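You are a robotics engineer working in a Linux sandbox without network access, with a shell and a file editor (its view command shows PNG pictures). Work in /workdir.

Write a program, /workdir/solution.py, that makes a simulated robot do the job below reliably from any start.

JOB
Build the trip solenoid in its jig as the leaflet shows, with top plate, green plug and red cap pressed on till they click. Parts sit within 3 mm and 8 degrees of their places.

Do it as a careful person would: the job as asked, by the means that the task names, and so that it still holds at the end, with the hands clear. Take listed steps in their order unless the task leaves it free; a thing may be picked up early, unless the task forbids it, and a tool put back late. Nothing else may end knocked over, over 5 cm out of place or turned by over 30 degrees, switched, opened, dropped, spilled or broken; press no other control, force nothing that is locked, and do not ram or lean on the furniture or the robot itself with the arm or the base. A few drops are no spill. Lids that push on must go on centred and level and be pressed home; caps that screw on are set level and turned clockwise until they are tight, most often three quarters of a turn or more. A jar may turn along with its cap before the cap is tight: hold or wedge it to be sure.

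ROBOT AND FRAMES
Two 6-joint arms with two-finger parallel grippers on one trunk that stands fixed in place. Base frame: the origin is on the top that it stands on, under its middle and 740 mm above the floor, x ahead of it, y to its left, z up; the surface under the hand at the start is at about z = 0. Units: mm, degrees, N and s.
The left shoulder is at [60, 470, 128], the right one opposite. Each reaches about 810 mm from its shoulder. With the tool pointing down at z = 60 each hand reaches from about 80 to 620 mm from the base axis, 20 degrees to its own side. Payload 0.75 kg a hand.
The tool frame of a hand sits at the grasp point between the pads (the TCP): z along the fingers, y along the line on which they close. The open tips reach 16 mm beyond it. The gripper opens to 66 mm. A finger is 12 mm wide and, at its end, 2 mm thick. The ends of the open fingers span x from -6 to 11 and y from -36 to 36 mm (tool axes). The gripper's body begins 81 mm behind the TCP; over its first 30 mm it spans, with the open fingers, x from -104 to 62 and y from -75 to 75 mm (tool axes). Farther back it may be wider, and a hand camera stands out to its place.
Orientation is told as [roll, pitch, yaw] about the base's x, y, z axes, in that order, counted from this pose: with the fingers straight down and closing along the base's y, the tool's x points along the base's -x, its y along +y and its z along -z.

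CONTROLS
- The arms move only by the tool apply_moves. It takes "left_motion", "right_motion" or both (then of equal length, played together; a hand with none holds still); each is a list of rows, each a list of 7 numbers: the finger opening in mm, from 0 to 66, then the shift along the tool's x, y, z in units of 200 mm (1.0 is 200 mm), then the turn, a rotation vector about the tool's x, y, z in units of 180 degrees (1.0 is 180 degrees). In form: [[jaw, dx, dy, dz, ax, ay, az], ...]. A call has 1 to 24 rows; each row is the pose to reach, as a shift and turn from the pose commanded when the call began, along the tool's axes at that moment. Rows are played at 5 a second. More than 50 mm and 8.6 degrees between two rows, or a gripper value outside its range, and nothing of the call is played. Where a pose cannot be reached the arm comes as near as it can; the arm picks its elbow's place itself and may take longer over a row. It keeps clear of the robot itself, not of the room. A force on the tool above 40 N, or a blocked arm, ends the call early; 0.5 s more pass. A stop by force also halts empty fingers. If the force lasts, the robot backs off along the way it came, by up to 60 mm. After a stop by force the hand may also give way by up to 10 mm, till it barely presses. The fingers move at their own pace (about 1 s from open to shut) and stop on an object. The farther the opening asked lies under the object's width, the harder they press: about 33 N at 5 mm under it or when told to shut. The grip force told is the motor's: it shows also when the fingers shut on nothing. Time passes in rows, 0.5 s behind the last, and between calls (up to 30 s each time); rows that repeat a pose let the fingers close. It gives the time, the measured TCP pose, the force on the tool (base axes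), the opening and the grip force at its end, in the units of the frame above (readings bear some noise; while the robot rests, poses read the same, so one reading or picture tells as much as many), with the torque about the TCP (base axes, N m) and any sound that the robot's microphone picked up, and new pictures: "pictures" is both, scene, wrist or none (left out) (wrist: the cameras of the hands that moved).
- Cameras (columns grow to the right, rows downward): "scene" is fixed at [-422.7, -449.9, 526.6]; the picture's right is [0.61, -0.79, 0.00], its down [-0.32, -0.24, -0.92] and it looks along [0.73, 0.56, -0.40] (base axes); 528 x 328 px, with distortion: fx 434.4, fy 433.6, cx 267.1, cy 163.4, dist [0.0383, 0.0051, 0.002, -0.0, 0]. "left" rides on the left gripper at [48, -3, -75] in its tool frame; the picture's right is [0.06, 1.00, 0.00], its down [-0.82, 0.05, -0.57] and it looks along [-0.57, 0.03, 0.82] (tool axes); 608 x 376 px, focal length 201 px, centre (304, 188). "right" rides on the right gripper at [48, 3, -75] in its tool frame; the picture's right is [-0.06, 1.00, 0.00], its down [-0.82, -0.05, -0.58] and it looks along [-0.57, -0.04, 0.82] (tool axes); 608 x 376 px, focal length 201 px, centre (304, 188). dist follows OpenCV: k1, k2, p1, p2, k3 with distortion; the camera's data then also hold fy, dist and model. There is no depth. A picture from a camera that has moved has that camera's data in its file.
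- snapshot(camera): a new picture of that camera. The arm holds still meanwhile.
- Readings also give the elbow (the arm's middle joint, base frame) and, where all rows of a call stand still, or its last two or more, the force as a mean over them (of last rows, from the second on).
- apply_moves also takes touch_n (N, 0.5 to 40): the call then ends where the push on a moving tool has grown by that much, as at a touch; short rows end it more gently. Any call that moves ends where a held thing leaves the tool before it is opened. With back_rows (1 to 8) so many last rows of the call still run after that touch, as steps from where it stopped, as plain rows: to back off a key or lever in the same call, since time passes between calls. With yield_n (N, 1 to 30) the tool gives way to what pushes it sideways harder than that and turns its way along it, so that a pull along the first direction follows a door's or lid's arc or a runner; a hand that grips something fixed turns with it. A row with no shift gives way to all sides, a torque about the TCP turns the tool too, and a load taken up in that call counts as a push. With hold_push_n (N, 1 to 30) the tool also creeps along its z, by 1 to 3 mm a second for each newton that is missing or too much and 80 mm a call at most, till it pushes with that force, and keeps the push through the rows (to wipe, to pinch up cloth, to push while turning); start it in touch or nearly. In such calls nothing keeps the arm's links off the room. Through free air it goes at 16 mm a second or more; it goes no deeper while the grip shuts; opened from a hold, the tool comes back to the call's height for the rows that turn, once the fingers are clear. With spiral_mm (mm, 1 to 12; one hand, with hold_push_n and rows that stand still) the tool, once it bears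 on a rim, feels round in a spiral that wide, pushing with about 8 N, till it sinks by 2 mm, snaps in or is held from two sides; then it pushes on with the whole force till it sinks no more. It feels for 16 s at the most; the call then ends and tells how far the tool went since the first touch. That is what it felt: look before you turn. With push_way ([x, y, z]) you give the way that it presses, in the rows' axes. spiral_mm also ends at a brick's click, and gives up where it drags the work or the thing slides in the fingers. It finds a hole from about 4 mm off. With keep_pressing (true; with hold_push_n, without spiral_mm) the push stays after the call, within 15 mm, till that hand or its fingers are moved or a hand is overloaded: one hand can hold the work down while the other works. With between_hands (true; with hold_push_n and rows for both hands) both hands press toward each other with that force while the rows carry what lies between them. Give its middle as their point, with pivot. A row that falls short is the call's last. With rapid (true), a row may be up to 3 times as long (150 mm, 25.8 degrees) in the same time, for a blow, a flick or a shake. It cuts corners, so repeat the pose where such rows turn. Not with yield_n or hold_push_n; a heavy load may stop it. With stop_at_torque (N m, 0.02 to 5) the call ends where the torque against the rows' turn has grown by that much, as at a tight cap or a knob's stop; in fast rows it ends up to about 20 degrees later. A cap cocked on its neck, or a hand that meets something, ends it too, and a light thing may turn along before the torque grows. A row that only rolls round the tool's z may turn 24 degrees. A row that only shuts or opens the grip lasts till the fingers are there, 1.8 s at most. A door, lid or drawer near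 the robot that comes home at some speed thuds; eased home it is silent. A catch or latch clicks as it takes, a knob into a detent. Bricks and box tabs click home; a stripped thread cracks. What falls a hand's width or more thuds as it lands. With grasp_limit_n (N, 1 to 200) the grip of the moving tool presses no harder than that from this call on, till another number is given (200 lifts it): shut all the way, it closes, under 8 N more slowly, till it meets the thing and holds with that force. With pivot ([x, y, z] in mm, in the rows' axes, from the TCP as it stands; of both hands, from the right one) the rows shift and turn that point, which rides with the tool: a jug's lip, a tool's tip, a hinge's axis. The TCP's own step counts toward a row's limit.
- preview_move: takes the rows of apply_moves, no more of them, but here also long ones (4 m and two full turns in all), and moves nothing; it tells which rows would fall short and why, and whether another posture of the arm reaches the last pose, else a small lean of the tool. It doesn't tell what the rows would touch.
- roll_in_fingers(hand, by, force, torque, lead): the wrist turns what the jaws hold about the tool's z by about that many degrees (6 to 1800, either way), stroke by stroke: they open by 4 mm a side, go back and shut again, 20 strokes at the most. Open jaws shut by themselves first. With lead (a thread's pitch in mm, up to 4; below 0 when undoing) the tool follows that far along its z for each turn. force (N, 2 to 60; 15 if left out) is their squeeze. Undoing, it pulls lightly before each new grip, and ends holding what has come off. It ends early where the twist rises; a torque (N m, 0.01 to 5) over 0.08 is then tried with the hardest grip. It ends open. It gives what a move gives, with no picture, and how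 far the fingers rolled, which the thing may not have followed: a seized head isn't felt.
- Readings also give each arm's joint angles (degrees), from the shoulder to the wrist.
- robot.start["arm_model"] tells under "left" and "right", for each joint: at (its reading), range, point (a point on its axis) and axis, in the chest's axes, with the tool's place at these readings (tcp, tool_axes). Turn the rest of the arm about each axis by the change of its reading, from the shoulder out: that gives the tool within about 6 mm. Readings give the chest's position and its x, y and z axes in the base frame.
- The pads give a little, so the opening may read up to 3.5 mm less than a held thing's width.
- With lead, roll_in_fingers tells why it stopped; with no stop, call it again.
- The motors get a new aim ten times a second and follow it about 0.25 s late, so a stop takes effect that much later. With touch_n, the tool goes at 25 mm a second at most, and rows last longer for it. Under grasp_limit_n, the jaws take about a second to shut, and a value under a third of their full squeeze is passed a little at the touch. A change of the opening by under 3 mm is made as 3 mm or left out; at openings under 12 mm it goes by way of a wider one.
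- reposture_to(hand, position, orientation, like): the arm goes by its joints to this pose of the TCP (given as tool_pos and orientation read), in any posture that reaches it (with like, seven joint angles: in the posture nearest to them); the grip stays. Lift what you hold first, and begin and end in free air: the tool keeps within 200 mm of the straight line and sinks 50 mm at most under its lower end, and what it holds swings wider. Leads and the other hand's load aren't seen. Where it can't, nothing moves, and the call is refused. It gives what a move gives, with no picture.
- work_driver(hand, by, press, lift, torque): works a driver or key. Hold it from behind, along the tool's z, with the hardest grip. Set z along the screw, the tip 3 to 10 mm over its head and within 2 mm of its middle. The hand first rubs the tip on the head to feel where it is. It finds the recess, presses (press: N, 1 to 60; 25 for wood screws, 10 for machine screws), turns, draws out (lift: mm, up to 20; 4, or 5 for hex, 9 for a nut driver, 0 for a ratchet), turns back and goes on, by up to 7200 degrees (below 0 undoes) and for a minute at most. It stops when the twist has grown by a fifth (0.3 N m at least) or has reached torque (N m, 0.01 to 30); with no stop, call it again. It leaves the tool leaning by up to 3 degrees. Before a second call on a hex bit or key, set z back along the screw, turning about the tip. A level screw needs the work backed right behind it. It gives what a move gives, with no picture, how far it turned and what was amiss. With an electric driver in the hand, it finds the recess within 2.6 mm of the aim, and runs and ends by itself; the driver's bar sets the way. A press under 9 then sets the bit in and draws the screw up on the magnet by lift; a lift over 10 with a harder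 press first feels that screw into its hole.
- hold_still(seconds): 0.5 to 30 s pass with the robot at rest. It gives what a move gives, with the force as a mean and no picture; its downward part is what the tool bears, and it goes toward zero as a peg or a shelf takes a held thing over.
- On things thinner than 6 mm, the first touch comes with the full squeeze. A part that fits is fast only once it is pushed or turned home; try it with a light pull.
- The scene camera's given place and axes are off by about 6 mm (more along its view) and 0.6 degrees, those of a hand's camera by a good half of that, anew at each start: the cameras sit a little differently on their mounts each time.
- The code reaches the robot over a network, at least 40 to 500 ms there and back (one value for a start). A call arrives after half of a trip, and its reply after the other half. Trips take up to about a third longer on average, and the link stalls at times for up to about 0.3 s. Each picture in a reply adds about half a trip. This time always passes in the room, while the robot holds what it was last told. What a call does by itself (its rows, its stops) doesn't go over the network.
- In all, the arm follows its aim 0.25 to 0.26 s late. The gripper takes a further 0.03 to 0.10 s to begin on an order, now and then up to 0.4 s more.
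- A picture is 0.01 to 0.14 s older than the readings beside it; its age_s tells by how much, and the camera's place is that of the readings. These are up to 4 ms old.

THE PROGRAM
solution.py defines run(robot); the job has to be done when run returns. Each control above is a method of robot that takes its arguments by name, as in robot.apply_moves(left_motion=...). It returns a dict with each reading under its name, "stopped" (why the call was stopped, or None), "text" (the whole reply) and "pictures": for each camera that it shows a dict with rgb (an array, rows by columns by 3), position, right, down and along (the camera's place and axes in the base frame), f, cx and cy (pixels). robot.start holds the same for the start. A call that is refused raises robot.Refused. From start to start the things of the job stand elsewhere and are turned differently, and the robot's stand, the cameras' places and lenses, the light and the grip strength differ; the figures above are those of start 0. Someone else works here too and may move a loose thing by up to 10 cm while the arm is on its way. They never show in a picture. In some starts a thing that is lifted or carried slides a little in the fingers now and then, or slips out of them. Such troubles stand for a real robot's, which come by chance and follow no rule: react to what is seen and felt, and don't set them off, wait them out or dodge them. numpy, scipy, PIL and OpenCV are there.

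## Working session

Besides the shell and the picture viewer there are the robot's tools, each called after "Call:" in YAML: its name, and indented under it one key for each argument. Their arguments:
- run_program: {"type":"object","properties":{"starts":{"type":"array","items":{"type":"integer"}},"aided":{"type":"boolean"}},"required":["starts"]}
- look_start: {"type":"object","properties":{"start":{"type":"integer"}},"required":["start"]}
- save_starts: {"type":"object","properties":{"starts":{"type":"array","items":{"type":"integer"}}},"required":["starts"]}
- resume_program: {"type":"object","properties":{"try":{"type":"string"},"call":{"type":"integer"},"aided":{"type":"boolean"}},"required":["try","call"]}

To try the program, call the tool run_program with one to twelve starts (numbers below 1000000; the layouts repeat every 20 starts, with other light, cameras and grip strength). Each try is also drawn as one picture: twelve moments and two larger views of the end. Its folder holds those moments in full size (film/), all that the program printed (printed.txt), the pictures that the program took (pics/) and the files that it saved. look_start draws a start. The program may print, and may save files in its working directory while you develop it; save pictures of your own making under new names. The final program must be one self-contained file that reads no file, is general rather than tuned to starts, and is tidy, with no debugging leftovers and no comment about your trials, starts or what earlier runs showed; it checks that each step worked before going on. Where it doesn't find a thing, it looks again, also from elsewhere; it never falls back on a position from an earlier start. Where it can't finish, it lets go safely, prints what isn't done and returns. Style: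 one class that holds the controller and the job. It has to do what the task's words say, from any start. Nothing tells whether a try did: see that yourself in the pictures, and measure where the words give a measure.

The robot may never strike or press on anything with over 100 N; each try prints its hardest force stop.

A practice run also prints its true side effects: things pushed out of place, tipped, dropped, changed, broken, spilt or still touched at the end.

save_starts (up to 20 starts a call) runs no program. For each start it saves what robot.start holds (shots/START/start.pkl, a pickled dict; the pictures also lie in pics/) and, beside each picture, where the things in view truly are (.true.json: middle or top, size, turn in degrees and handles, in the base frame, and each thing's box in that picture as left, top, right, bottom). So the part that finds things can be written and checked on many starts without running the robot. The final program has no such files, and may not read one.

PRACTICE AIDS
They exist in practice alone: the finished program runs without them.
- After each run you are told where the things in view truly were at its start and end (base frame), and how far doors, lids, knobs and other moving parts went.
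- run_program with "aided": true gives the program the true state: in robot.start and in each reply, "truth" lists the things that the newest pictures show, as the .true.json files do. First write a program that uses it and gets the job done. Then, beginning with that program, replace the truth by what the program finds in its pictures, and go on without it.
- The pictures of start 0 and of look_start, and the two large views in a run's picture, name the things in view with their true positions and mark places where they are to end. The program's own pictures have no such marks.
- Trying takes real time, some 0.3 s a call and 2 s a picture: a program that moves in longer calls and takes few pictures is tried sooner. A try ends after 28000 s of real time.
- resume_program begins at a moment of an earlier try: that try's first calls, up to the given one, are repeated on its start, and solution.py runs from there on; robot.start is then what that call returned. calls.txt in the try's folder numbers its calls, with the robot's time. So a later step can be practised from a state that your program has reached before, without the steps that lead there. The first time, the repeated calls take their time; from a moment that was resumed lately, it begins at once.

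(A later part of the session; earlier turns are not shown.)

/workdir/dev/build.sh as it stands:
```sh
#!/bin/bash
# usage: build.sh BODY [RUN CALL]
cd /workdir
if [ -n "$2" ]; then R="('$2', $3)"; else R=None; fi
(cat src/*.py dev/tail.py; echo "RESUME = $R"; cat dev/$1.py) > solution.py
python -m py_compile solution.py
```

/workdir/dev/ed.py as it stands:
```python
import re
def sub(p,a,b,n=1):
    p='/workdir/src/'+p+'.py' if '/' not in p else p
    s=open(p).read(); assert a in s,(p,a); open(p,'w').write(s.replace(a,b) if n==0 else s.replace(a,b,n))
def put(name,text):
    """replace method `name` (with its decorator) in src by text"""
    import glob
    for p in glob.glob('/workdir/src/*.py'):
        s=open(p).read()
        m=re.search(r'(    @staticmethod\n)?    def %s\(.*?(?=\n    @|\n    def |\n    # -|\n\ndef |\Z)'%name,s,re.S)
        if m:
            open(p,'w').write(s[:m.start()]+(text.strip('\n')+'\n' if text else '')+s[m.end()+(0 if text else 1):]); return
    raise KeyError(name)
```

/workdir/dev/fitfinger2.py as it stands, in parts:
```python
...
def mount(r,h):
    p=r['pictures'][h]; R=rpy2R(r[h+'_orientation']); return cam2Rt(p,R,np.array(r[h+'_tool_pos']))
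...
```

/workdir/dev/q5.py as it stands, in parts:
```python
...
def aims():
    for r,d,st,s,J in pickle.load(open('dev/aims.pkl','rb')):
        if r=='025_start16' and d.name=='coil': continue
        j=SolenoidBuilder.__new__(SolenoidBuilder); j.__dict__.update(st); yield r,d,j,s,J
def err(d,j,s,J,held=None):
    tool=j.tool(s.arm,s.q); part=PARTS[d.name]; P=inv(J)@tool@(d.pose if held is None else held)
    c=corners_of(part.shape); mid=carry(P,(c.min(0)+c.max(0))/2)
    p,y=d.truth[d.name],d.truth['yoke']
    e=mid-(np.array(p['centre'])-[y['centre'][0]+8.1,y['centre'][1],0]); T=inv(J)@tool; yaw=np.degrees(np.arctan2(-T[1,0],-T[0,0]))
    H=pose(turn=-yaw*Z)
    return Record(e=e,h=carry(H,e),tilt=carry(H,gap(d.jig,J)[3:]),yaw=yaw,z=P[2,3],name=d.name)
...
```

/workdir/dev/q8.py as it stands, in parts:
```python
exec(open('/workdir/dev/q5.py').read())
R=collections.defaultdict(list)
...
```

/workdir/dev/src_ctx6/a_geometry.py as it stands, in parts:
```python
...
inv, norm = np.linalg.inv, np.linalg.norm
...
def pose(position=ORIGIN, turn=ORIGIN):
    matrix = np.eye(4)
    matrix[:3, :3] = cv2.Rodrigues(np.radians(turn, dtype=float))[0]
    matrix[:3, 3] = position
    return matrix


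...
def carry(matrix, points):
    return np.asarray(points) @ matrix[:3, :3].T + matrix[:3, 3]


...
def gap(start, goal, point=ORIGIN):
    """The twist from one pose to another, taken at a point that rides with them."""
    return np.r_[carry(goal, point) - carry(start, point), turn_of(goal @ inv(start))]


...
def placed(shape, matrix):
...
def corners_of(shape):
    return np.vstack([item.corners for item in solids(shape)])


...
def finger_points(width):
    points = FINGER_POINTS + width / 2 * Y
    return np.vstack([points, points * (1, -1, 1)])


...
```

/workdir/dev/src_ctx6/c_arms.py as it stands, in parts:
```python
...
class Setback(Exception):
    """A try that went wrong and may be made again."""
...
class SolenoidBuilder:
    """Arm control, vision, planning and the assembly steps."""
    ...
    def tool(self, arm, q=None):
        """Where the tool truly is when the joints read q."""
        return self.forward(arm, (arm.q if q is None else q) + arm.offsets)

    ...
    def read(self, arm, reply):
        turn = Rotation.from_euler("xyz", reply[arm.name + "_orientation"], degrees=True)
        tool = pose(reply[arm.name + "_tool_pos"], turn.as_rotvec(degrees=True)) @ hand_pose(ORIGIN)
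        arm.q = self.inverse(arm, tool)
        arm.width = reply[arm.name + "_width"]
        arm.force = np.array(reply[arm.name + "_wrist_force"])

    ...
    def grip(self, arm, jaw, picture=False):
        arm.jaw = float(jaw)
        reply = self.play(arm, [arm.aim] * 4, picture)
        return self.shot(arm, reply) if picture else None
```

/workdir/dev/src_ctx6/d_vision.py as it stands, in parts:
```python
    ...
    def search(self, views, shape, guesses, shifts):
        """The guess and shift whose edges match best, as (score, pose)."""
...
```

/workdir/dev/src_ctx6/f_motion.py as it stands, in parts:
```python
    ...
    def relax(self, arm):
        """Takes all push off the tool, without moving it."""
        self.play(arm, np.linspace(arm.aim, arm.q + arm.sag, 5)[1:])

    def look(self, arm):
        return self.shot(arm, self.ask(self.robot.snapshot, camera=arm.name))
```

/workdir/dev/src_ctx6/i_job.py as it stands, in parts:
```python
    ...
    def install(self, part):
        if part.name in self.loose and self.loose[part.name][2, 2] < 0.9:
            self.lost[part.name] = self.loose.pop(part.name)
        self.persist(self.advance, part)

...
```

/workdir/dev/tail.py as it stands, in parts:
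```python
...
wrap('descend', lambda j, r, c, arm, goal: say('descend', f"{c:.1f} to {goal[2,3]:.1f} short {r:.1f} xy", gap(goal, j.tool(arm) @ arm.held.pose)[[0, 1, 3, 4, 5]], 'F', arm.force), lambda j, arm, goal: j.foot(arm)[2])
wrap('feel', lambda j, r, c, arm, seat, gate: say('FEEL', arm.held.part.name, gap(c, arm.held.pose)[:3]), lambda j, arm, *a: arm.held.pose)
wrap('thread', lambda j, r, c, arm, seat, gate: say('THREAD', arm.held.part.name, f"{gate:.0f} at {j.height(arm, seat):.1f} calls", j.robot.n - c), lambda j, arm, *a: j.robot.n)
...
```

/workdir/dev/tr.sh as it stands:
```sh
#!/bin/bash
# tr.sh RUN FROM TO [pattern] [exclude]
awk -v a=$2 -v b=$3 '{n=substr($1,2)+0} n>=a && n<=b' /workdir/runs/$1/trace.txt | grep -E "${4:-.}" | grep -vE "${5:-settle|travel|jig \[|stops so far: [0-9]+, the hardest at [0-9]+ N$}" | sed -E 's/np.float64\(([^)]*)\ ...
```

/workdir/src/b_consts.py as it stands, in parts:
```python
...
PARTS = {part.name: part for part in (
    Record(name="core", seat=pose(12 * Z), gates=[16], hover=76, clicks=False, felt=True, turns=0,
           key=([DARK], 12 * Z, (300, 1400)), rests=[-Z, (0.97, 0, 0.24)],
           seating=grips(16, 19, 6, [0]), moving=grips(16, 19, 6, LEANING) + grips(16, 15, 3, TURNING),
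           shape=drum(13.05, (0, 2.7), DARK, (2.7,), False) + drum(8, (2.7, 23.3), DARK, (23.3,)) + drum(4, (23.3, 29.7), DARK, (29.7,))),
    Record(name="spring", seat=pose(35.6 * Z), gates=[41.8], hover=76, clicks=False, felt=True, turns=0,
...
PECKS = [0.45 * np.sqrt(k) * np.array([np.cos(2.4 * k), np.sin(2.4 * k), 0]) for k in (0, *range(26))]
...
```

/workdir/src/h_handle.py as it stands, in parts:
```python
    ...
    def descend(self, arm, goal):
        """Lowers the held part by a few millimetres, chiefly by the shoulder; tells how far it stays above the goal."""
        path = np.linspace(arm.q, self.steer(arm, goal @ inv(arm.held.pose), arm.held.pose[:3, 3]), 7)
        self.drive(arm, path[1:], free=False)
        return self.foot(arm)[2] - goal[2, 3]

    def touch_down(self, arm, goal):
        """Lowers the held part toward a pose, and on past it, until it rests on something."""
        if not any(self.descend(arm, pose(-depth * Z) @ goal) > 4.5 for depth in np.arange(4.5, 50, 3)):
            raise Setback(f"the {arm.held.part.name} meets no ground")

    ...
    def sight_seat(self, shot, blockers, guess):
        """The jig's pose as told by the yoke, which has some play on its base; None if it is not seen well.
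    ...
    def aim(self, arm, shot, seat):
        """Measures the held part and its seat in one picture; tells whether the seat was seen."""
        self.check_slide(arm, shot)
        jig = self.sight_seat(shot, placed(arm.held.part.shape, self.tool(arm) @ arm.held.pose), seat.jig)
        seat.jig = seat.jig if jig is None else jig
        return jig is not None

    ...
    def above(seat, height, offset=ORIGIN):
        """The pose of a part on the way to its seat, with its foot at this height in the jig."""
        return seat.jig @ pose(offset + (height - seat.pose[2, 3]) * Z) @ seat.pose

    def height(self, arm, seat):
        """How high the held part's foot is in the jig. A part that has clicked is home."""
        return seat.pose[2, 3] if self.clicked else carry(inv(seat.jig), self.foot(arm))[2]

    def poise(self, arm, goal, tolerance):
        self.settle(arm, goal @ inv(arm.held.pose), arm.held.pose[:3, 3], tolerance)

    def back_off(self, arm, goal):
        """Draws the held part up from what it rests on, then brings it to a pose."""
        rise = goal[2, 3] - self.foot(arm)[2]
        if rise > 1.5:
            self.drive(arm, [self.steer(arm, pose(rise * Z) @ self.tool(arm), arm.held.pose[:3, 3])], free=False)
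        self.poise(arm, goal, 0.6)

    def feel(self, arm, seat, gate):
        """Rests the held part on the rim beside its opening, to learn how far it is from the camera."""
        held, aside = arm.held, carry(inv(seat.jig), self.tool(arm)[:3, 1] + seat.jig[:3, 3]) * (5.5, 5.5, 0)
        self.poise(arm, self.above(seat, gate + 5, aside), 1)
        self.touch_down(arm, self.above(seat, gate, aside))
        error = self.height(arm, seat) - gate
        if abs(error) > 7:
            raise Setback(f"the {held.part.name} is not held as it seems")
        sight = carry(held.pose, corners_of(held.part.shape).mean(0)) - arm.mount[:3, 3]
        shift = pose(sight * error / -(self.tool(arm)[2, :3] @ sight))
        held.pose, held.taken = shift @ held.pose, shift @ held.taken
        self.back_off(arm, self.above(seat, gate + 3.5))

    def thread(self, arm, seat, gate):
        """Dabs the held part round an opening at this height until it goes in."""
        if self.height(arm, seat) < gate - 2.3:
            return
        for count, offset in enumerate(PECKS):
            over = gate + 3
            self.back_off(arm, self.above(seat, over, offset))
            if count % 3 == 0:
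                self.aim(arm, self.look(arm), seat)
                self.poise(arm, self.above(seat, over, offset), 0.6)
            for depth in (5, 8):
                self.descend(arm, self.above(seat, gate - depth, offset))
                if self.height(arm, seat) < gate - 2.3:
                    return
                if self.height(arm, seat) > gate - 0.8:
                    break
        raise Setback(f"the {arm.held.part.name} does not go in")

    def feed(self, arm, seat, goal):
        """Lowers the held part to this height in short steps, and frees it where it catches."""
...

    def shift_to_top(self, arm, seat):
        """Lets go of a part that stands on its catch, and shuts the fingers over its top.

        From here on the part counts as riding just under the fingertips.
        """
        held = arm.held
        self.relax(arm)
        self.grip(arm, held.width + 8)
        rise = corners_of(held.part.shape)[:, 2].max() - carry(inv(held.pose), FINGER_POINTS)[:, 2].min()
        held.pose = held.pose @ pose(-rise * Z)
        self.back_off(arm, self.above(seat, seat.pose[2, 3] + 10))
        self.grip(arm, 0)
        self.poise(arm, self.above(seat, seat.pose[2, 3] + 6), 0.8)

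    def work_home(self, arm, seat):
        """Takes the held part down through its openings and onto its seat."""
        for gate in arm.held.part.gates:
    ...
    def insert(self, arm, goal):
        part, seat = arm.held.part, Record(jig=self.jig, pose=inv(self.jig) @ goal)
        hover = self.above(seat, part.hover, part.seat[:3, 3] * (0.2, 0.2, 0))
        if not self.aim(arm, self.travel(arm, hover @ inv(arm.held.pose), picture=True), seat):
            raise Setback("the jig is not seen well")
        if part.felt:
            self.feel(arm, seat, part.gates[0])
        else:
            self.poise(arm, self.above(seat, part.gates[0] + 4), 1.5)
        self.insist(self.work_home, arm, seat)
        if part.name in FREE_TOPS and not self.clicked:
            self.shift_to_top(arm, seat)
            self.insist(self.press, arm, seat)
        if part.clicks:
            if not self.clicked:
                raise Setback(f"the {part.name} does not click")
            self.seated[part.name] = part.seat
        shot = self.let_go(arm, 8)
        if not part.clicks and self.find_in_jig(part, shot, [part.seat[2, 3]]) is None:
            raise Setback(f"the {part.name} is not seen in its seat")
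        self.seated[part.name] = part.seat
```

```bash
cd /workdir && W=150 dev/tr.sh 026_start15 300 345 'lean|TEXT|THREAD|FEEL|SETBACK|descend|THUMB|settle' 'xxx'
```

```text
[300] settle [-0.63 -0.38 -2.03] -> [-0.23 -0.29 -1.13 0.39 -0.15 -0.2 ] 5 calls
[306] settle [-5.48 1.48 -3.97] -> [0.46 0.03 0.57 0.57 -0.12 -0.1 ] 2 calls
[307] descend 104.0 to 95.0 short 4.1 xy [0. -0.07 -0.86 0.19 0.1 ] F [0.3 1. -1.9]
[308] descend 99.1 to 92.0 short 6.8 xy [0.2 0.43 -0.61 -0.07 0.12] F [6.9 14.9 8.4]
[314] settle [4.66 -1.9 3.27] -> [-0.37 0.69 -0.55 -0.1 0.05 0.09] 5 calls
[314] FEEL cap [0.34 0.01 -0.65]
[315] settle [-0.37 0.69 -1.05] -> [-0.1 -0.2 -0.95 -0.34 -0.1 0.1 ] 1 calls
[317] descend 103.5 to 94.8 short 1.1 xy [0.05 -0.27 -0.49 0.34 -0.09] F [6.1 12.6 2.6]
[317] THREAD cap 100 at 96.1 calls 3
[319] descend 91.4 to 85.3 short 5.8 xy [0.72 0.64 0.41 -0.18 -0.06] F [1.1 3.2 1.5]
[320] lean 10 moved [-0.62 -0.79 -0.42] F [6. 9.5 16.9] w 18.9
[321] lean 13 moved [-0.33 -1.11 -0.21] F [4. 8.3 20.2] w 18.9
[322] lean 16 moved [-0.22 -0.58 -0.12] F [-0.8 -2.5 16.5] w 18.9
[323] lean 19 moved [-0.31 -0.14 -0.61] F [0.6 2.9 20.9] w 18.9
[324] lean 22 moved [-0.47 -0.5 -3.62] F [4.1 7. 22.2] w 18.9
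[330] settle [0.36 1.95 -3.21] -> [-0.03 -0.47 0.69 -0.08 -0.19 -0.39] 3 calls
[333] settle [-0.08 -0.45 -3.01] -> [-0.29 -0.38 -0.47 0.42 -0.22 0.01] 2 calls
[333] THUMB
[334] descend 96.3 to 85.3 short 6.0 xy [-0.02 -0.22 -1.06 0.57 -0.02] F [-4.9 -10.5 -4.5]
[335] lean 10 moved [-0.86 -1.04 -1.43] F [-5.4 -11.8 6.2] w 0.0
[336] lean 13 moved [-0.08 0.21 -0.29] F [-1.7 -2.4 13.7] w 0.0
[337] TEXT heard: snap
[337] lean 16 moved [-1.2 -0.29 -0.83] F [3.5 8.7 22.4] w 0.0
```

View /workdir/runs/026_start15/film.png

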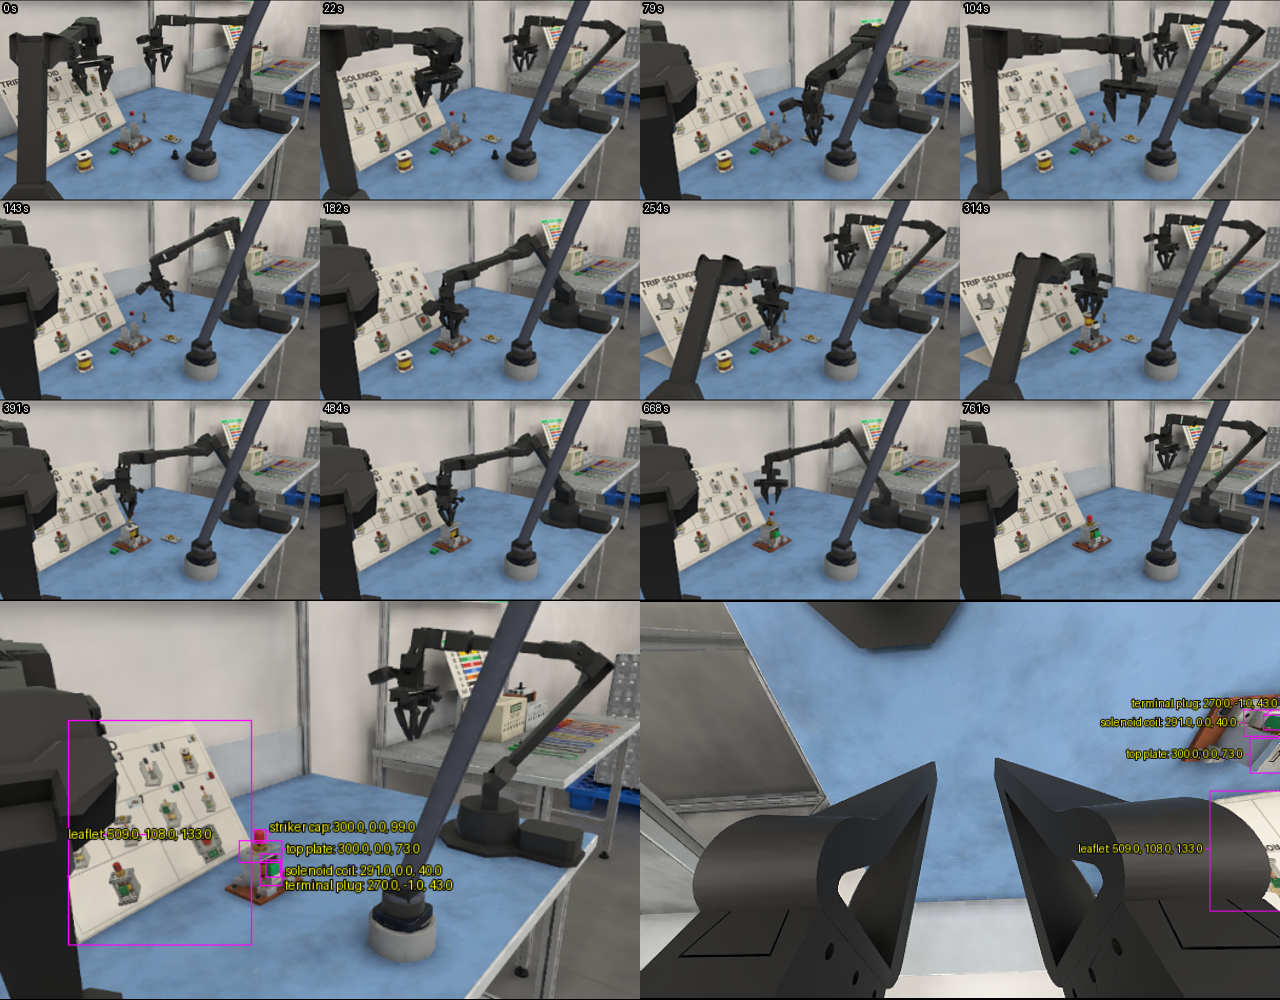

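```bash
cd /workdir && dev/build.sh body_thumb 025_start15 220
```

```text
(no output)
```

Call:
resume_program:
  try: "025_start15"
  call: 220
  aided: true

```text
start 15: the program ran to its end; ended at 793 s after 145 calls; force stops 2, the hardest at 41 N; side effects: none; picture: runs/027_start15/film.png
truly, at the start (base frame, mm): iron core middle [106.0, -14.0, 16.0], turned -18.0 degrees; return spring middle [227.0, 64.0, 8.0], turned -14.0 degrees; solenoid coil middle [303.0, 205.0, 24.0], turned 76.0 degrees; solenoid plunger middle [385.0, -168.0, 24.0], turned 13.0 degrees; top plate middle [193.0, -108.0, 8.0], turned 5.0 degrees; terminal plug middle [293.0, 89.0, 7.0], turned 104.0 degrees; striker cap middle [490.0, -197.0, 9.0], turned -16.0 degrees; leaflet middle [509.0, 108.0, 133.0], turned -82.0 degrees; solenoid yoke middle [292.0, 0.0, 41.0], turned -90.0 degrees
truly, at the end (base frame, mm): solenoid coil middle [292.0, -1.0, 40.0], turned -89.0 degrees; solenoid plunger middle [301.0, -1.0, 76.0], turned 27.0 degrees; top plate middle [300.0, 0.0, 73.0], turned -90.0 degrees; terminal plug middle [270.0, -1.0, 43.0], turned -88.0 degrees; striker cap middle [301.0, -1.0, 99.0], turned 121.0 degrees; leaflet middle [509.0, 108.0, 133.0], turned -82.0 degrees
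The solenoid is built.
calls 365 t 792.6 cpu 10 seated ['core', 'spring', 'coil', 'plunger', 'plate', 'plug', 'cap']
```

```bash
cd /workdir && W=150 dev/tr.sh 027_start15 220 400 'lean|TEXT|THREAD|FEEL|SETBACK|descend|THUMB|SLID|PLAN'
```

```text
[223] PLAN plug left [230. -120. 6.5] cost 19.4 tilt 20
[239] descend 11.5 to 2.0 short 7.0 xy [0.6 -2.14 -0.2 0.33 -0.05] F [-2.3 9.9 -2.3]
[242] PLAN plug right [230. -120. 0.05] cost 12.3 tilt 40
[256] descend 4.6 to -4.5 short 4.9 xy [-1.08 0.12 -0.27 0.01 0.52] F [-1.3 -3.8 4.2]
[259] PLAN plug left seats cost 6.0 tilt 25
[271] descend 45.5 to 35.0 short 4.8 xy [-0.06 -1.4 -0.15 -0.23 -0.09] F [0.4 -0.8 -0.1]
[275] FEEL plug [-0.24 0.02 0.41]
[281] descend 42.9 to 34.4 short -0.2 xy [0.19 -0.23 1.34 0.4 0.08] F [2.7 -8.9 -2.2]
[281] THREAD plug 40 at 34.6 calls 6
[282] descend 34.3 to 27.1 short 5.3 xy [0.19 -1.14 1.35 0.39 -0.12] F [0. -3.4 2.8]
[292] THUMB
[293] descend 38.3 to 27.1 short 6.3 xy [0.23 -1.15 -0.74 0.89 0. ] F [1.2 -3.2 -0.4]
[294] lean 10 moved [-2.4 0.44 -1.3 ] F [2. -11.6 14.6] w 0.0
[295] lean 13 moved [-0.93 -0. -0.02] F [-1.2 3.5 11.7] w 0.0
[296] lean 16 moved [-0.27 -0.16 -0.11] F [1. -6.1 17. ] w 0.0
[297] lean 19 moved [-0.17 0.1 -0.11] F [-0.2 -8.9 22.6] w 0.0
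[298] lean 22 moved [0.06 0.09 0.01] F [0.9 -11.2 28.2] w 0.0
[299] lean 25 moved [-0.2 0.16 -0.1 ] F [1.5 -6.9 28.5] w 0.0
[300] lean 28 moved [-0.47 0.1 -0.21] F [2. -11.6 33.7] w 0.0
[301] lean 31 moved [-0.1 0.26 0. ] F [0.7 -6.3 34.6] w 0.0
[302] TEXT stopped in row 3 (left hand): the force on the tool passed its limit at 41 N (the readings are from after the stop); the commanded pose is 
[302] play SETBACK the left arm was stopped (stopped in row 3 (left hand): the force on the tool passed its limit at 41 N (the readings are from after
[302] lean SETBACK the left arm was stopped (stopped in row 3 (left hand): the force on the tool passed its limit at 41 N (the readings are from after
[303] descend 32.3 to 27.1 short 5.3 xy [-2.98 -1.48 -0.38 0.2 -0.24] F [-4.2 0.7 3.3]
[304] lean 10 moved [-3.18 0.82 -1.46] F [-0.6 0.1 13.9] w 0.3
[305] lean 13 moved [-1.12 0. -0.09] F [-2.7 1. 17.9] w 0.1
[306] lean 16 moved [-0.27 -0.29 -0.19] F [-1.5 -8.2 25.4] w 0.3
[307] lean 19 moved [-0.5 0.19 -0.1 ] F [-1.2 -4.2 26.7] w 0.0
[308] lean 22 moved [-0.1 -0. 0. ] F [-0.1 -11.3 33.8] w 0.0
[309] lean 25 moved [-0.1 0.26 -0.1 ] F [-1.6 -0.3 31.4] w 0.0
[310] lean 28 moved [-0.1 0.2 0. ] F [-2.7 1.1 33.8] w 0.0
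[311] TEXT stopped in row 5 (left hand): the force on the tool passed its limit at 41 N (the readings are from after the stop); the commanded pose is 
[311] play SETBACK the left arm was stopped (stopped in row 5 (left hand): the force on the tool passed its limit at 41 N (the readings are from after
[311] lean SETBACK the left arm was stopped (stopped in row 5 (left hand): the force on the tool passed its limit at 41 N (the readings are from after
[312] descend 31.1 to 27.1 short 5.4 xy [-3.07 -1.75 0.07 -1.4 -0.34] F [-4.2 8.7 1.6]
[313] TEXT heard: snap
[313] lean 10 moved [-1.78 1.14 -1.94] F [0.7 -7. 19.6] w 0.4
[316] PLAN cap right seats cost 2.2 tilt 0
[328] descend 105.8 to 95.5 short 6.1 xy [-0.03 -0.08 -0.66 -0.03 -0.12] F [-6.1 -11.4 -4. ]
[331] FEEL cap [-0.82 -0.02 1.57]
[333] SLID [0.94 -0.11 24.47] axis [-0.51 0.25] d [0.48 -0.02 -1.04 0.18 -0.16 0.01] sup 0.79
[339] descend 99.8 to 94.9 short -1.6 xy [-0.22 -0.21 -0.63 0.36 0.01] F [0.8 -0.1 -3.7]
[339] THREAD cap 100 at 93.4 calls 8
[340] descend 93.3 to 85.4 short 4.2 xy [0.23 0.69 -0.61 0.45 0.01] F [7.5 14.3 4.1]
[341] descend 89.6 to 82.4 short 9.2 xy [0.91 1.11 -0.34 0.28 0.12] F [1. 0.5 0.6]
[342] lean 10 moved [-0.28 -1.42 -2.02] F [-5.3 -9.4 8.1] w 18.9
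[343] lean 13 moved [0.01 -0.27 -0.39] F [2.7 5.4 18.9] w 18.9
[344] lean 16 moved [-0.36 -0.58 -0.73] F [-5.4 -10.4 14.2] w 18.9
[345] lean 19 moved [-0.02 -0.08 -0.52] F [-5.9 -11. 15.6] w 18.9
[346] lean 22 moved [-0.47 -0.61 -4.73] F [-1.3 -2.6 18.4] w 18.9
[353] THUMB
[354] descend 94.9 to 85.4 short 5.5 xy [0.76 1.43 -0.35 -0.22 0.02] F [-6. -10.4 -3.9]
[355] lean 10 moved [-0.42 -0.78 -1.51] F [6.3 12.7 19. ] w 0.0
[356] lean 13 moved [-0.37 -0.61 0.12] F [6. 12.1 22.6] w 0.0
[357] lean 16 moved [0.09 0.2 0.16] F [-6.7 -11.2 14.6] w 0.0
[358] TEXT heard: snap
[358] lean 19 moved [0.09 0.4 -1.1 ] F [-1. -1.4 20.5] w 0.0
```

```bash
cd /workdir && for s in 10 12 14 15 17 19 4 8 9; do echo "== $s"; awk '/THREAD plug/{p=1} /let_go plug/{p=0} p&&/lean|descend/' runs/025_start$s/trace.txt | sed -E 's/ +/ /g' | cut -c1-100; done
```

```text
== 10
[289] descend 34.1 to 26.6 short 5.7 xy [ 0.42 -0.86 0.46 -0.01 0.14] F [ 0.7 -2.7 2.2]
[290] lean 10 moved [-0.24 0.45 -0.19] F [ 1.9 -2. 12.1] w 21.2
[291] lean 13 moved [-0.16 0.43 -0. ] F [ 1.8 -3.6 16.2] w 21.2
[292] lean 16 moved [-0.4 0.58 -1.09] F [ 2.2 -2.5 17.6] w 21.2
== 12
[303] descend 39.7 to 32.9 short 5.6 xy [ 1. -0.11 0.47 -0.02 -0.06] F [-0.9 -0.2 0. ]
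[304] lean 10 moved [-0.1 0.31 -0.11] F [ 1.3 -4.8 14.4] w 21.2
[305] lean 13 moved [-0.28 0.28 -0.21] F [-2.7 5.6 13.2] w 21.2
[306] lean 16 moved [-0.11 0.08 -0.2 ] F [ 1.4 -6.2 20.6] w 21.2
[307] lean 19 moved [-0.13 0.13 -0.81] F [-1.2 6.6 17.8] w 21.2
== 14
[285] descend 33.7 to 27.5 short 5.4 xy [ 0.67 0.76 -1.09 -0.29 -0.16] F [-3.4 -4.8 2.8]
[286] lean 10 moved [-0.41 -0.2 -0.4 ] F [ 1.5 2.9 13.1] w 21.3
[287] lean 13 moved [-0.54 -0.52 -0.91] F [ 2.1 5.5 15.8] w 21.3
== 15
[286] descend 35.3 to 27.2 short 5.1 xy [ 0.5 -0.95 0.59 -0.06 -0.09] F [ 0.1 -2.6 0.3]
[287] lean 10 moved [-0.29 0.1 -0.42] F [-2.1 5.1 10.3] w 21.1
[288] lean 13 moved [-0.25 0.02 -1.11] F [-0.6 -2.1 15.9] w 21.1
== 17
[285] descend 33.5 to 26.8 short 5.5 xy [ 0.52 -0.23 0.86 -0.04 0.13] F [-1.4 -1. 2.9]
[286] lean 10 moved [-0.1 0.16 -0.3 ] F [ 0.3 -3.8 13.7] w 20.9
[287] lean 13 moved [-0.36 0.32 -0.91] F [ 2. -7.1 18.1] w 20.9
== 19
[270] descend 34.9 to 27.3 short 5.3 xy [ 0.57 0.4 -0.41 -0.01 -0.08] F [-1.9 1.7 4.2]
[271] lean 10 moved [-0.24 -0.02 -0.2 ] F [ 0.4 7.2 16.7] w 21.2
[272] lean 13 moved [-0. -0.31 -0.1 ] F [ 1.8 7.1 19.8] w 21.2
[273] lean 16 moved [-0.44 -0.35 -0.81] F [ 1.1 9.1 20.8] w 21.2
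== 4
[231] descend 32.6 to 26.6 short 5.3 xy [ 0.47 -0.81 1.19 0.97 -0.04] F [-3.1 4.5 3. ]
[232] lean 10 moved [-0.35 -0.04 -0.31] F [-0.8 1.7 13. ] w 21.3
[233] lean 13 moved [-0.55 0.42 -1.09] F [-1.2 -4.4 19.6] w 21.3
== 8
[329] descend 33.6 to 26.7 short 5.6 xy [ 0.95 -0.67 0.7 0.03 0.1 ] F [-0.9 6. -1.1]
[330] lean 10 moved [-0.5 0.08 -0.41] F [ 1.7 -1.8 12. ] w 21.0
[331] lean 13 moved [ 0.11 0.88 -0.9 ] F [-0.9 4.7 11.9] w 21.0
== 9
[259] descend 35.1 to 26.8 short 5.0 xy [ 1.44 -1.18 0.16 0.24 0.08] F [-0.8 0.6 3. ]
[260] lean 10 moved [-0.54 0.88 -1.18] F [ 3.7 -9.5 15.4] w 21.2
```

```bash
cd /workdir && cat > /tmp/e.py <<'E'
import sys; sys.path.insert(0,'/workdir/dev')
from ed import *
put('shift_to_top','''
    def shift_to_top(self, arm, seat):
        """Lets go of a part that stands on its catch, and shuts the fingers over the middle of its top.

        From here on the part counts as riding just under the fingertips.
        """
        held = arm.held
        self.relax(arm)
        self.grip(arm, held.width + 8)
        tips = carry(inv(held.pose), finger_points(0))
        tip = tips[tips[:, 2] < tips[:, 2].min() + 1].mean(0)
        held.pose = held.pose @ pose(tip - corners_of(held.part.shape)[:, 2].max() * Z)
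        self.back_off(arm, self.above(seat, seat.pose[2, 3] + 9))
        self.grip(arm, 0)
        self.poise(arm, self.above(seat, seat.pose[2, 3] + 5), 0.6)
''')
E
python /tmp/e.py; cat > dev/body_thumb.py <<'E'
_lean = SolenoidBuilder.lean
def lean(self, arm, rest, point, force):
    if arm.jaw > 0 and arm.held.part.name == 'plug': return
    _lean(self, arm, rest, point, force)
SolenoidBuilder.lean = lean
def body(j):
    j.install(PARTS['plug'])
E
dev/build.sh body_thumb 025_start15 220
```

```text
(no output)
```

Call:
resume_program:
  try: "025_start15"
  call: 220
  aided: true

```text
start 15: the program ran to its end; ended at 727 s after 116 calls; force stops 0; side effects: none; picture: runs/028_start15/film.png
truly, at the start (base frame, mm): iron core middle [106.0, -14.0, 16.0], turned -18.0 degrees; return spring middle [227.0, 64.0, 8.0], turned -14.0 degrees; solenoid coil middle [303.0, 205.0, 24.0], turned 76.0 degrees; solenoid plunger middle [385.0, -168.0, 24.0], turned 13.0 degrees; top plate middle [193.0, -108.0, 8.0], turned 5.0 degrees; terminal plug middle [293.0, 89.0, 7.0], turned 104.0 degrees; striker cap middle [490.0, -197.0, 9.0], turned -16.0 degrees; leaflet middle [509.0, 108.0, 133.0], turned -82.0 degrees; solenoid yoke middle [292.0, 0.0, 41.0], turned -90.0 degrees
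truly, at the end (base frame, mm): solenoid coil middle [292.0, -1.0, 40.0], turned -90.0 degrees; solenoid plunger middle [301.0, 0.0, 76.0], turned 26.0 degrees; top plate middle [300.0, 0.0, 73.0], turned -90.0 degrees; terminal plug middle [271.0, -1.0, 43.0], turned -90.0 degrees; solenoid yoke middle [292.0, 0.0, 41.0], turned -90.0 degrees; leaflet middle [509.0, 108.0, 133.0], turned -82.0 degrees
calls 336 t 726.9 cpu 8 seated ['core', 'spring', 'coil', 'plunger', 'plate', 'plug']
```

```bash
cd /workdir && W=150 dev/tr.sh 028_start15 265 400 'lean|TEXT|THREAD|FEEL|SETBACK|descend|THUMB|SLID|PLAN|settle' xxx
```

```text
[266] settle [5.69 5.45 -9.33] -> [0.79 0.07 -0.3 0.03 -0.32 -0.07] 1 calls
[267] descend 44.5 to 34.7 short 6.1 xy [-0.39 -1.74 0.06 0.13 0.1 ] F [-1.5 4. -1.9]
[273] settle [-0.78 -2.24 -3.61] -> [0.06 0.4 -1.12 0.58 0.08 0.19] 5 calls
[273] FEEL plug [-1.49 0.11 2.49]
[278] settle [0.06 0.4 -1.62] -> [0.2 0.53 -2.21 0.49 -0.01 0.04] 5 calls
[280] settle [-0.14 0.29 -2.21] -> [0.07 -0.19 0.39 0.24 0.55 0.13] 1 calls
[281] descend 41.9 to 34.3 short 3.4 xy [0.44 -1.42 -0.06 -0.55 -0.15] F [0.2 -1.3 -3.4]
[282] descend 37.7 to 31.3 short 6.4 xy [0.7 -1.48 0.03 -0.65 -0.11] F [-2. 6.2 -1.9]
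[285] settle [-0.31 2.02 -0.92] -> [-0.35 0.24 -1.25 -0.12 0.75 0.16] 2 calls
[286] descend 43.5 to 34.3 short 3.7 xy [1.14 -1.1 0.21 -0.75 -0.22] F [0.9 -4.5 -1.4]
[287] descend 38.0 to 31.3 short 6.3 xy [1.31 -2.19 0.21 -0.65 -0.12] F [-0.3 3. -0.1]
[289] settle [-1.3 3.89 -1.54] -> [0.26 0.12 -1.34 0.34 0.06 -0.14] 1 calls
[290] descend 43.6 to 34.3 short 3.5 xy [-0.02 -0.9 -0.07 -0.15 0.06] F [-0.1 1.4 -0.5]
[291] descend 37.8 to 31.3 short 6.7 xy [0.29 -1.71 -0.06 -0.35 -0.05] F [1. -5.6 -0.1]
[294] settle [0.09 0.72 1.51] -> [-0.4 -0.22 0.65 0.34 0.16 -0.04] 2 calls
[296] descend 41.6 to 34.2 short 3.7 xy [0.31 -0.97 -0.2 0.28 -0.02] F [1.5 -1.4 -2.1]
[297] descend 37.9 to 31.2 short 6.8 xy [0.31 -0.82 -0.1 0.28 0.02] F [-1.8 6. -2.7]
[303] settle [-1.39 1.65 -0.15] -> [0.31 0.02 0.94 0.01 -0.88 0.13] 5 calls
[304] descend 41.3 to 34.2 short 3.7 xy [-0.11 -0.19 0.26 0.88 -0.11] F [1.5 -4.6 -1.7]
[305] descend 37.9 to 31.2 short 6.6 xy [0.49 -0.94 0.17 0.68 -0.15] F [-1.1 5.4 -1.8]
[307] settle [-1.06 -0. 0.31] -> [0.23 0.01 0.84 0.11 -0.87 0.07] 1 calls
[308] descend 41.4 to 34.2 short 3.6 xy [-0.19 -0.46 -0.02 0.78 -0.03] F [0.4 2.6 -3.1]
[309] descend 37.8 to 31.2 short 6.7 xy [0.36 -1.21 -0.11 0.48 0.02] F [0.8 -3.6 0.4]
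[311] settle [1.82 1.01 -0.13] -> [-0.15 -0.27 -0.92 0.1 0.23 0.08] 1 calls
[313] descend 43.2 to 34.3 short 3.1 xy [0.73 -0.69 -0.18 -0.43 0.14] F [2.1 -10.6 0.6]
[314] descend 37.4 to 31.3 short 0.0 xy [0.87 0.68 0.64 -0.12 -0.19] F [-0.5 3.7 -3.8]
[314] THREAD plug 40 at 31.8 calls 41
[315] descend 31.3 to 27.0 short 4.1 xy [1.98 -0.31 0.45 -0.02 0.12] F [2.7 -6.6 0.5]
[316] descend 31.1 to 24.0 short 6.9 xy [2.54 -1.37 0.55 0.08 -0.03] F [-0.4 2.3 2.6]
[324] settle [3.8 1.34 0.9 ] -> [0.7 0.61 -2.52 0.72 0.45 0.09] 5 calls
[330] settle [0.71 0.14 -6.52] -> [0.31 1.85 -1.74 -0.37 0.24 -0.02] 5 calls
[330] THUMB
[331] descend 38.2 to 27.0 short 6.3 xy [0.51 -2.98 0.92 -0.53 -0.14] F [-2.3 0.4 1.1]
[332] lean 10 moved [-0.17 0.4 -0.4 ] F [-1.3 5. 10.8] w 0.0
[333] TEXT heard: snap
[333] lean 13 moved [-0.84 0.1 -0.51] F [0.3 -3.8 16. ] w 0.0
```

```bash
cd /workdir && W=200 dev/tr.sh 028_start15 255 316 'jig|hold|track' xxx; echo; W=200 dev/tr.sh 027_start15 259 282 'jig|hold|track' xxx
```

```text
[257] track plug [232.39 -120.09 -0.75] moved [2.41 -0.01 -0.8 1.39] score 0.85 sup 0.92/110 truth@257 [226, -121, 11] z[0, 22] tilt0 yaw-119.0
[258] track plug [231.84 -119.9 -0.5 ] moved [-0.54 0.19 0.25 -0.16] score 0.89 sup 0.94/107 truth@258 [226, -121, 11] z[0, 22] tilt0 yaw-119.0
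[259] track plug [231.59 -119.73 -0.15] moved [-0.26 0.17 0.35 0.05] score 0.87 sup 0.93/107 truth@259 [226, -121, 11] z[0, 22] tilt0 yaw-119.0
[263] hold w21.1 [7.07 -0.08 25.62] axis [-23.82 0.42] d [-0. 0.01 -0.01 0.01 0.1 -0.11] sup 0.89/105 truth@263 [226, -120, 11] z[0, 22] tilt0 yaw-119.0
[264] hold w21.1 [7.12 -0.06 25.61] axis [-23.99 0.44] d [0.05 0.02 -0.01 -0. 0.19 -0.04] sup 0.87/106 truth@264 [223, -118, 33] z[21, 44] tilt1 yaw-119.0
[265] hold w21.1 [7.25 -0.06 25.52] axis [-24.21 0.55] d [0.13 -0. -0.09 0.06 0.24 -0.12] sup 0.76/106 truth@265 [264, 0, 65] z[54, 76] tilt1 yaw-90.0
[265] jig [0.61 0.21 -0.58 0. 0.01 -0.3 ] yoke [0.57 -0.07 -0.33] 0.70 sup 0.71/1241
[279] hold w21.1 [5.4 0.14 28.09] axis [-23.69 0.48] d [-0.36 0.09 0.08 -0.1 -0.57 -0.06] sup 0.58/99 truth@279 [267, 0, 58] z[47, 69] tilt1 yaw-91.0
[279] jig [0.63 0.14 -0.51 0.01 0.01 -0.14] yoke [0.71 -0.1 -0.27] 0.70 sup 0.67/1202
[295] hold w21.1 [5.62 0.16 28.05] axis [-24.08 0.43] d [0.22 0.02 -0.04 0. 0.43 0.13] sup 0.60/100 truth@295 [268, -1, 55] z[44, 66] tilt0 yaw-91.0
[295] jig [0.41 0.38 -0.56 0.01 0.01 -0.15] yoke [0.68 -0.13 -0.22] 0.70 sup 0.67/1178
[312] hold w21.1 [5.51 0.13 28.06] axis [-23.89 0.41] d [-0.11 -0.03 0.01 -0. -0.2 0.02] sup 0.58/99 truth@312 [268, -1, 57] z[45, 68] tilt1 yaw-91.0
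[312] jig [0.53 0.28 -0.54 0.01 0.02 -0.04] yoke [0.82 -0.19 -0.2 ] 0.71 sup 0.67/1213

[259] track plug [228.31 -119.32 -0.08] moved [-0.61 0.56 -0.13 1.29] score 0.87 sup 1.00/109 truth@259 [225, -120, 11] z[0, 22] tilt0 yaw-119.0
[263] track plug [230.97 -119.98 -0.73] moved [2.05 -0.1 -0.78 1.4 ] score 0.79 sup 0.87/111 truth@263 [225, -120, 11] z[0, 22] tilt0 yaw-119.0
[264] track plug [230.46 -119.62 -0.36] moved [-0.51 0.36 0.37 -0.61] score 0.88 sup 0.93/107 truth@264 [225, -120, 11] z[0, 22] tilt0 yaw-119.0
[265] track plug [230.49 -119.55 -0.26] moved [0.03 0.08 0.1 0.7 ] score 0.83 sup 0.89/107 truth@265 [225, -120, 11] z[0, 22] tilt0 yaw-119.0
[267] hold w20.8 [8.61 -0.01 25.98] axis [-24.45 0.05] d [0.59 -0.01 -0.03 -0.02 0.31 -0.15] sup 0.86/105 truth@267 [224, -121, 12] z[1, 23] tilt0 yaw-119.0
[268] hold w20.8 [8.57 0.02 26. ] axis [-24.4 0.03] d [-0.05 0.03 0.02 -0.04 -0.06 -0.05] sup 0.86/105 truth@268 [224, -120, 41] z[30, 52] tilt0 yaw-119.0
[269] hold w20.8 [8.84 -0. 25.87] axis [-24.88 0.06] d [0.27 -0.02 -0.13 0.04 0.54 0.04] sup 0.85/105 truth@269 [264, -1, 66] z[55, 78] tilt1 yaw-91.0
[269] jig [0.4 0.1 -0.33 -0. 0.02 -0.42] yoke [0.62 -0.12 -0.45] 0.73 sup 0.70/1306
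[276] hold w20.8 [8.64 -0.17 26.28] axis [-25.01 0.27] d [0.04 -0.19 -0. 0.11 0.13 -0.26] sup 0.80/105 truth@276 [270, -1, 56] z[45, 67] tilt1 yaw-91.0
[276] jig [0.42 0.14 -0.38 0.01 0.02 -0.47] yoke [0.67 -0.2 -0.52] 0.69 sup 0.65/1238
```

```bash
cd /workdir && cat > dev/q9.py <<'E'
exec(open('/workdir/dev/q5.py').read())
import re
R=collections.defaultdict(list); seen=set()
for r,d,j,s,J in aims():
    if not r.startswith('025') or not PARTS[d.name].felt: continue
    blockers=placed(PARTS[d.name].shape,j.tool(s.arm,s.q)@d.pose)
    J2=j.sight_seat(s,blockers,J)
    if J2 is None: continue
    first=(r,d.name) not in seen; 
    if (r,d.name,2) in seen: continue
    seen.add((r,d.name) if first else (r,d.name,2))
    e=err(d,j,s,J2); R[d.name,first].append(np.r_[e.h[:2],e.e[2]])
for k in sorted(R):
    v=np.array(R[k]); v=v[abs(v).max(1)<5]; print(k,len(v),'mean',v.mean(0),'sd',v.std(0), v[:,0].round(1))
E
python dev/q9.py 0
```

```text
('cap', False) 9 mean [-0.38 -0.06 -0.19] sd [0.84 0.5  0.73] [-0.4 -0.6 -1.3  1.2  0.9 -0.6 -1.2 -0.5 -1.1]
('cap', True) 9 mean [-0.19 -0.14 -0.9 ] sd [0.46 0.48 0.52] [ 0.4 -0.2 -0.5  0.3  0.5 -0.3 -0.5 -0.6 -0.8]
('core', False) 12 mean [-0.39 -0.1  -0.65] sd [0.24 0.42 0.32] [ 0.  -0.1 -0.2 -0.1 -0.5 -0.8 -0.5 -0.3 -0.4 -0.6 -0.6 -0.6]
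('core', True) 12 mean [-0.09  0.06 -1.49] sd [0.34 0.38 0.62] [ 0.3  0.1  0.1 -0.6 -0.4 -0.2  0.2 -0.7 -0.4  0.2 -0.2  0.3]
('plug', False) 9 mean [ 0.29 -0.05 -0.32] sd [0.47 0.5  0.47] [ 0.3  1.3  0.4  0.6 -0.4  0.3 -0.3  0.3  0.2]
('plug', True) 9 mean [-0.39 -0.02  0.13] sd [0.39 0.67 0.45] [-0.4 -0.   0.1 -0.3 -1.  -0.9  0.2 -0.4 -0.7]
('plunger', False) 9 mean [-0.39  0.07 -0.21] sd [0.48 0.53 0.76] [-0.7 -0.3  0.1  0.5 -1.1 -0.9 -0.2 -0.3 -0.6]
('plunger', True) 9 mean [-0.78  0.17  0.33] sd [0.33 0.57 0.85] [-0.7 -1.1 -0.7 -0.4 -0.9 -1.5 -0.7 -0.6 -0.4]
('spring', False) 11 mean [-0.66 -0.06 -0.3 ] sd [0.66 0.27 0.86] [-1.8 -0.4 -0.5 -0.7 -0.7 -1.1 -0.6  0.9 -1.2 -0.1 -0.8]
('spring', True) 11 mean [ 0.17 -0.21 -2.12] sd [0.7  0.49 1.01] [-0.3  0.1  0.7 -0.8  0.1  1.6 -0.6 -0.5  0.4  0.1  1. ]
```

```bash
cd /workdir && cat > dev/q10.py <<'E'
import re,glob,collections,numpy as np,sys
R=collections.defaultdict(list)
for f in sorted(sum((glob.glob(f'/workdir/runs/{p}_*/trace.txt') for p in sys.argv[1:]),[])):
    buf=[];feel=None
    for l in open(f):
        if 'FEEL' in l or 'feed' in l or 'hold' in l and not buf or 'PLAN' in l: buf=[]
        m=re.search(r'descend ([\d.-]+) to ([\d.-]+) short ([\d.-]+)',l)
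        if m: buf.append(tuple(map(float,m.groups())))
        m=re.search(r'THREAD (\w+) (\d+)',l)
        if m:
            hs=[];i=0
            while i<len(buf):
                if i+1<len(buf) and abs(buf[i][1]-buf[i+1][1]-3)<.15: hs.append(buf[i+1][2]-8); i+=2
                else: hs.append(buf[i][2]-5); i+=1
            if len(hs)>1: R[m[1],m[2]].append((f.split('/')[3][-7:],np.round(hs[:-1],1).tolist()))
            buf=[]
for k,v in R.items(): print(k,' '.join(f'{r.split("t")[-1]}:{np.mean(h):.1f}({min(h)},{len(h)})' for r,h in v))
E
python dev/q10.py 025 021
```

```text
('plate', '73') 1:-0.9(-1.3,3) 18:-1.0(-1.9,7) 5:-0.9(-1.3,2) 10:-0.2(-1.2,10) 12:0.0(-0.5,8) 17:-0.4(-0.4,1) 8:0.6(-0.4,8)
('plug', '38') 1:0.1(-0.2,14) 18:-0.2(-0.6,6) 2:0.0(-0.2,7) 3:0.2(0.2,3) 5:-0.0(-0.3,4) 7:-0.2(-0.5,6) 7:-0.4(-1.7,24)
('core', '16') 2:-0.6(-0.6,1) 10:-0.7(-0.7,1) 14:-1.3(-1.3,1) 16:-1.4(-1.4,1)
('spring', '43') 2:0.4(0.4,1) 15:1.2(-0.2,2)
('plate', '100') 2:0.0(0.0,1)
('plate', '92') 2:0.1(-1.5,3) 4:1.2(1.2,2) 9:-0.3(-0.3,1)
('coil', '47') 5:4.6(4.6,1)
('coil', '27') 5:1.8(1.8,1)
('coil', '24') 5:0.7(0.0,16) 13:0.8(-0.2,11)
('coil', '52') 14:0.4(0.3,5) 16:-0.1(-0.1,1)
('coil', '36') 14:-0.3(-0.6,2)
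('plunger', '64') 15:2.6(2.6,1) 8:-0.1(-2.2,11)
('cap', '100') 15:0.7(0.7,1) 4:0.0(0.0,1)
('coil', '73') 16:-1.6(-1.9,5)
```

```bash
cd /workdir && cat > /tmp/e.py <<'E'
import sys; sys.path.insert(0,'/workdir/dev')
from ed import *
put('feel','''
    def feel(self, arm, seat, gate):
        """Rests the held part on the rim beside its opening, to learn its height.

        A small error is put down to the jig's height, the rest to the part's distance from the camera.
        """
        held, aside = arm.held, carry(inv(seat.jig), self.tool(arm)[:3, 1] + seat.jig[:3, 3]) * (5.5, 5.5, 0)
        self.poise(arm, self.above(seat, gate + 5, aside), 1)
        self.touch_down(arm, self.above(seat, gate, aside))
        error = self.height(arm, seat) - gate
        if abs(error) > 7:
            raise Setback(f"the {held.part.name} is not held as it seems")
        seat.rise = np.clip(0.6 * error, -1, 1)
        seat.jig = pose(seat.rise * Z) @ seat.jig
        sight = carry(held.pose, corners_of(held.part.shape).mean(0)) - arm.mount[:3, 3]
        shift = pose(sight * (error - seat.rise) / -(self.tool(arm)[2, :3] @ sight))
        held.pose, held.taken = shift @ held.pose, shift @ held.taken
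        self.back_off(arm, self.above(seat, gate + 3.5))
''')
sub('h_handle','seat.jig = seat.jig if jig is None else jig','seat.jig = seat.jig if jig is None else pose(seat.rise * Z) @ jig')
sub('h_handle','Record(jig=self.jig, pose=inv(self.jig) @ goal)','Record(jig=self.jig, pose=inv(self.jig) @ goal, rise=0.0)')
put('thread','''
    def thread(self, arm, seat, gate):
        """Dabs the held part round an opening at this height until it goes in."""
        inside = gate - min(3, 0.55 * (gate - seat.pose[2, 3]))
        if self.height(arm, seat) < inside:
            return
        for count, offset in enumerate(PECKS):
            self.back_off(arm, self.above(seat, gate + 3, offset))
            if count % 3 == 0:
                self.aim(arm, self.look(arm), seat)
                self.poise(arm, self.above(seat, gate + 3, offset), 0.6)
            for depth in (5, 8):
                self.descend(arm, self.above(seat, gate - depth, offset))
                if self.height(arm, seat) < inside:
                    return
                if self.height(arm, seat) > gate - 0.8:
                    break
        raise Setback(f"the {arm.held.part.name} does not go in")
''')
sub('/workdir/dev/tail.py',"gap(c, arm.held.pose)[:3]), lambda j, arm, *a: arm.held.pose)","gap(c, arm.held.pose)[:3], f'rise {seat.rise:.2f}'), lambda j, arm, *a: arm.held.pose)")
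E
python /tmp/e.py; dev/build.sh body1
```

```text
(no output)
```

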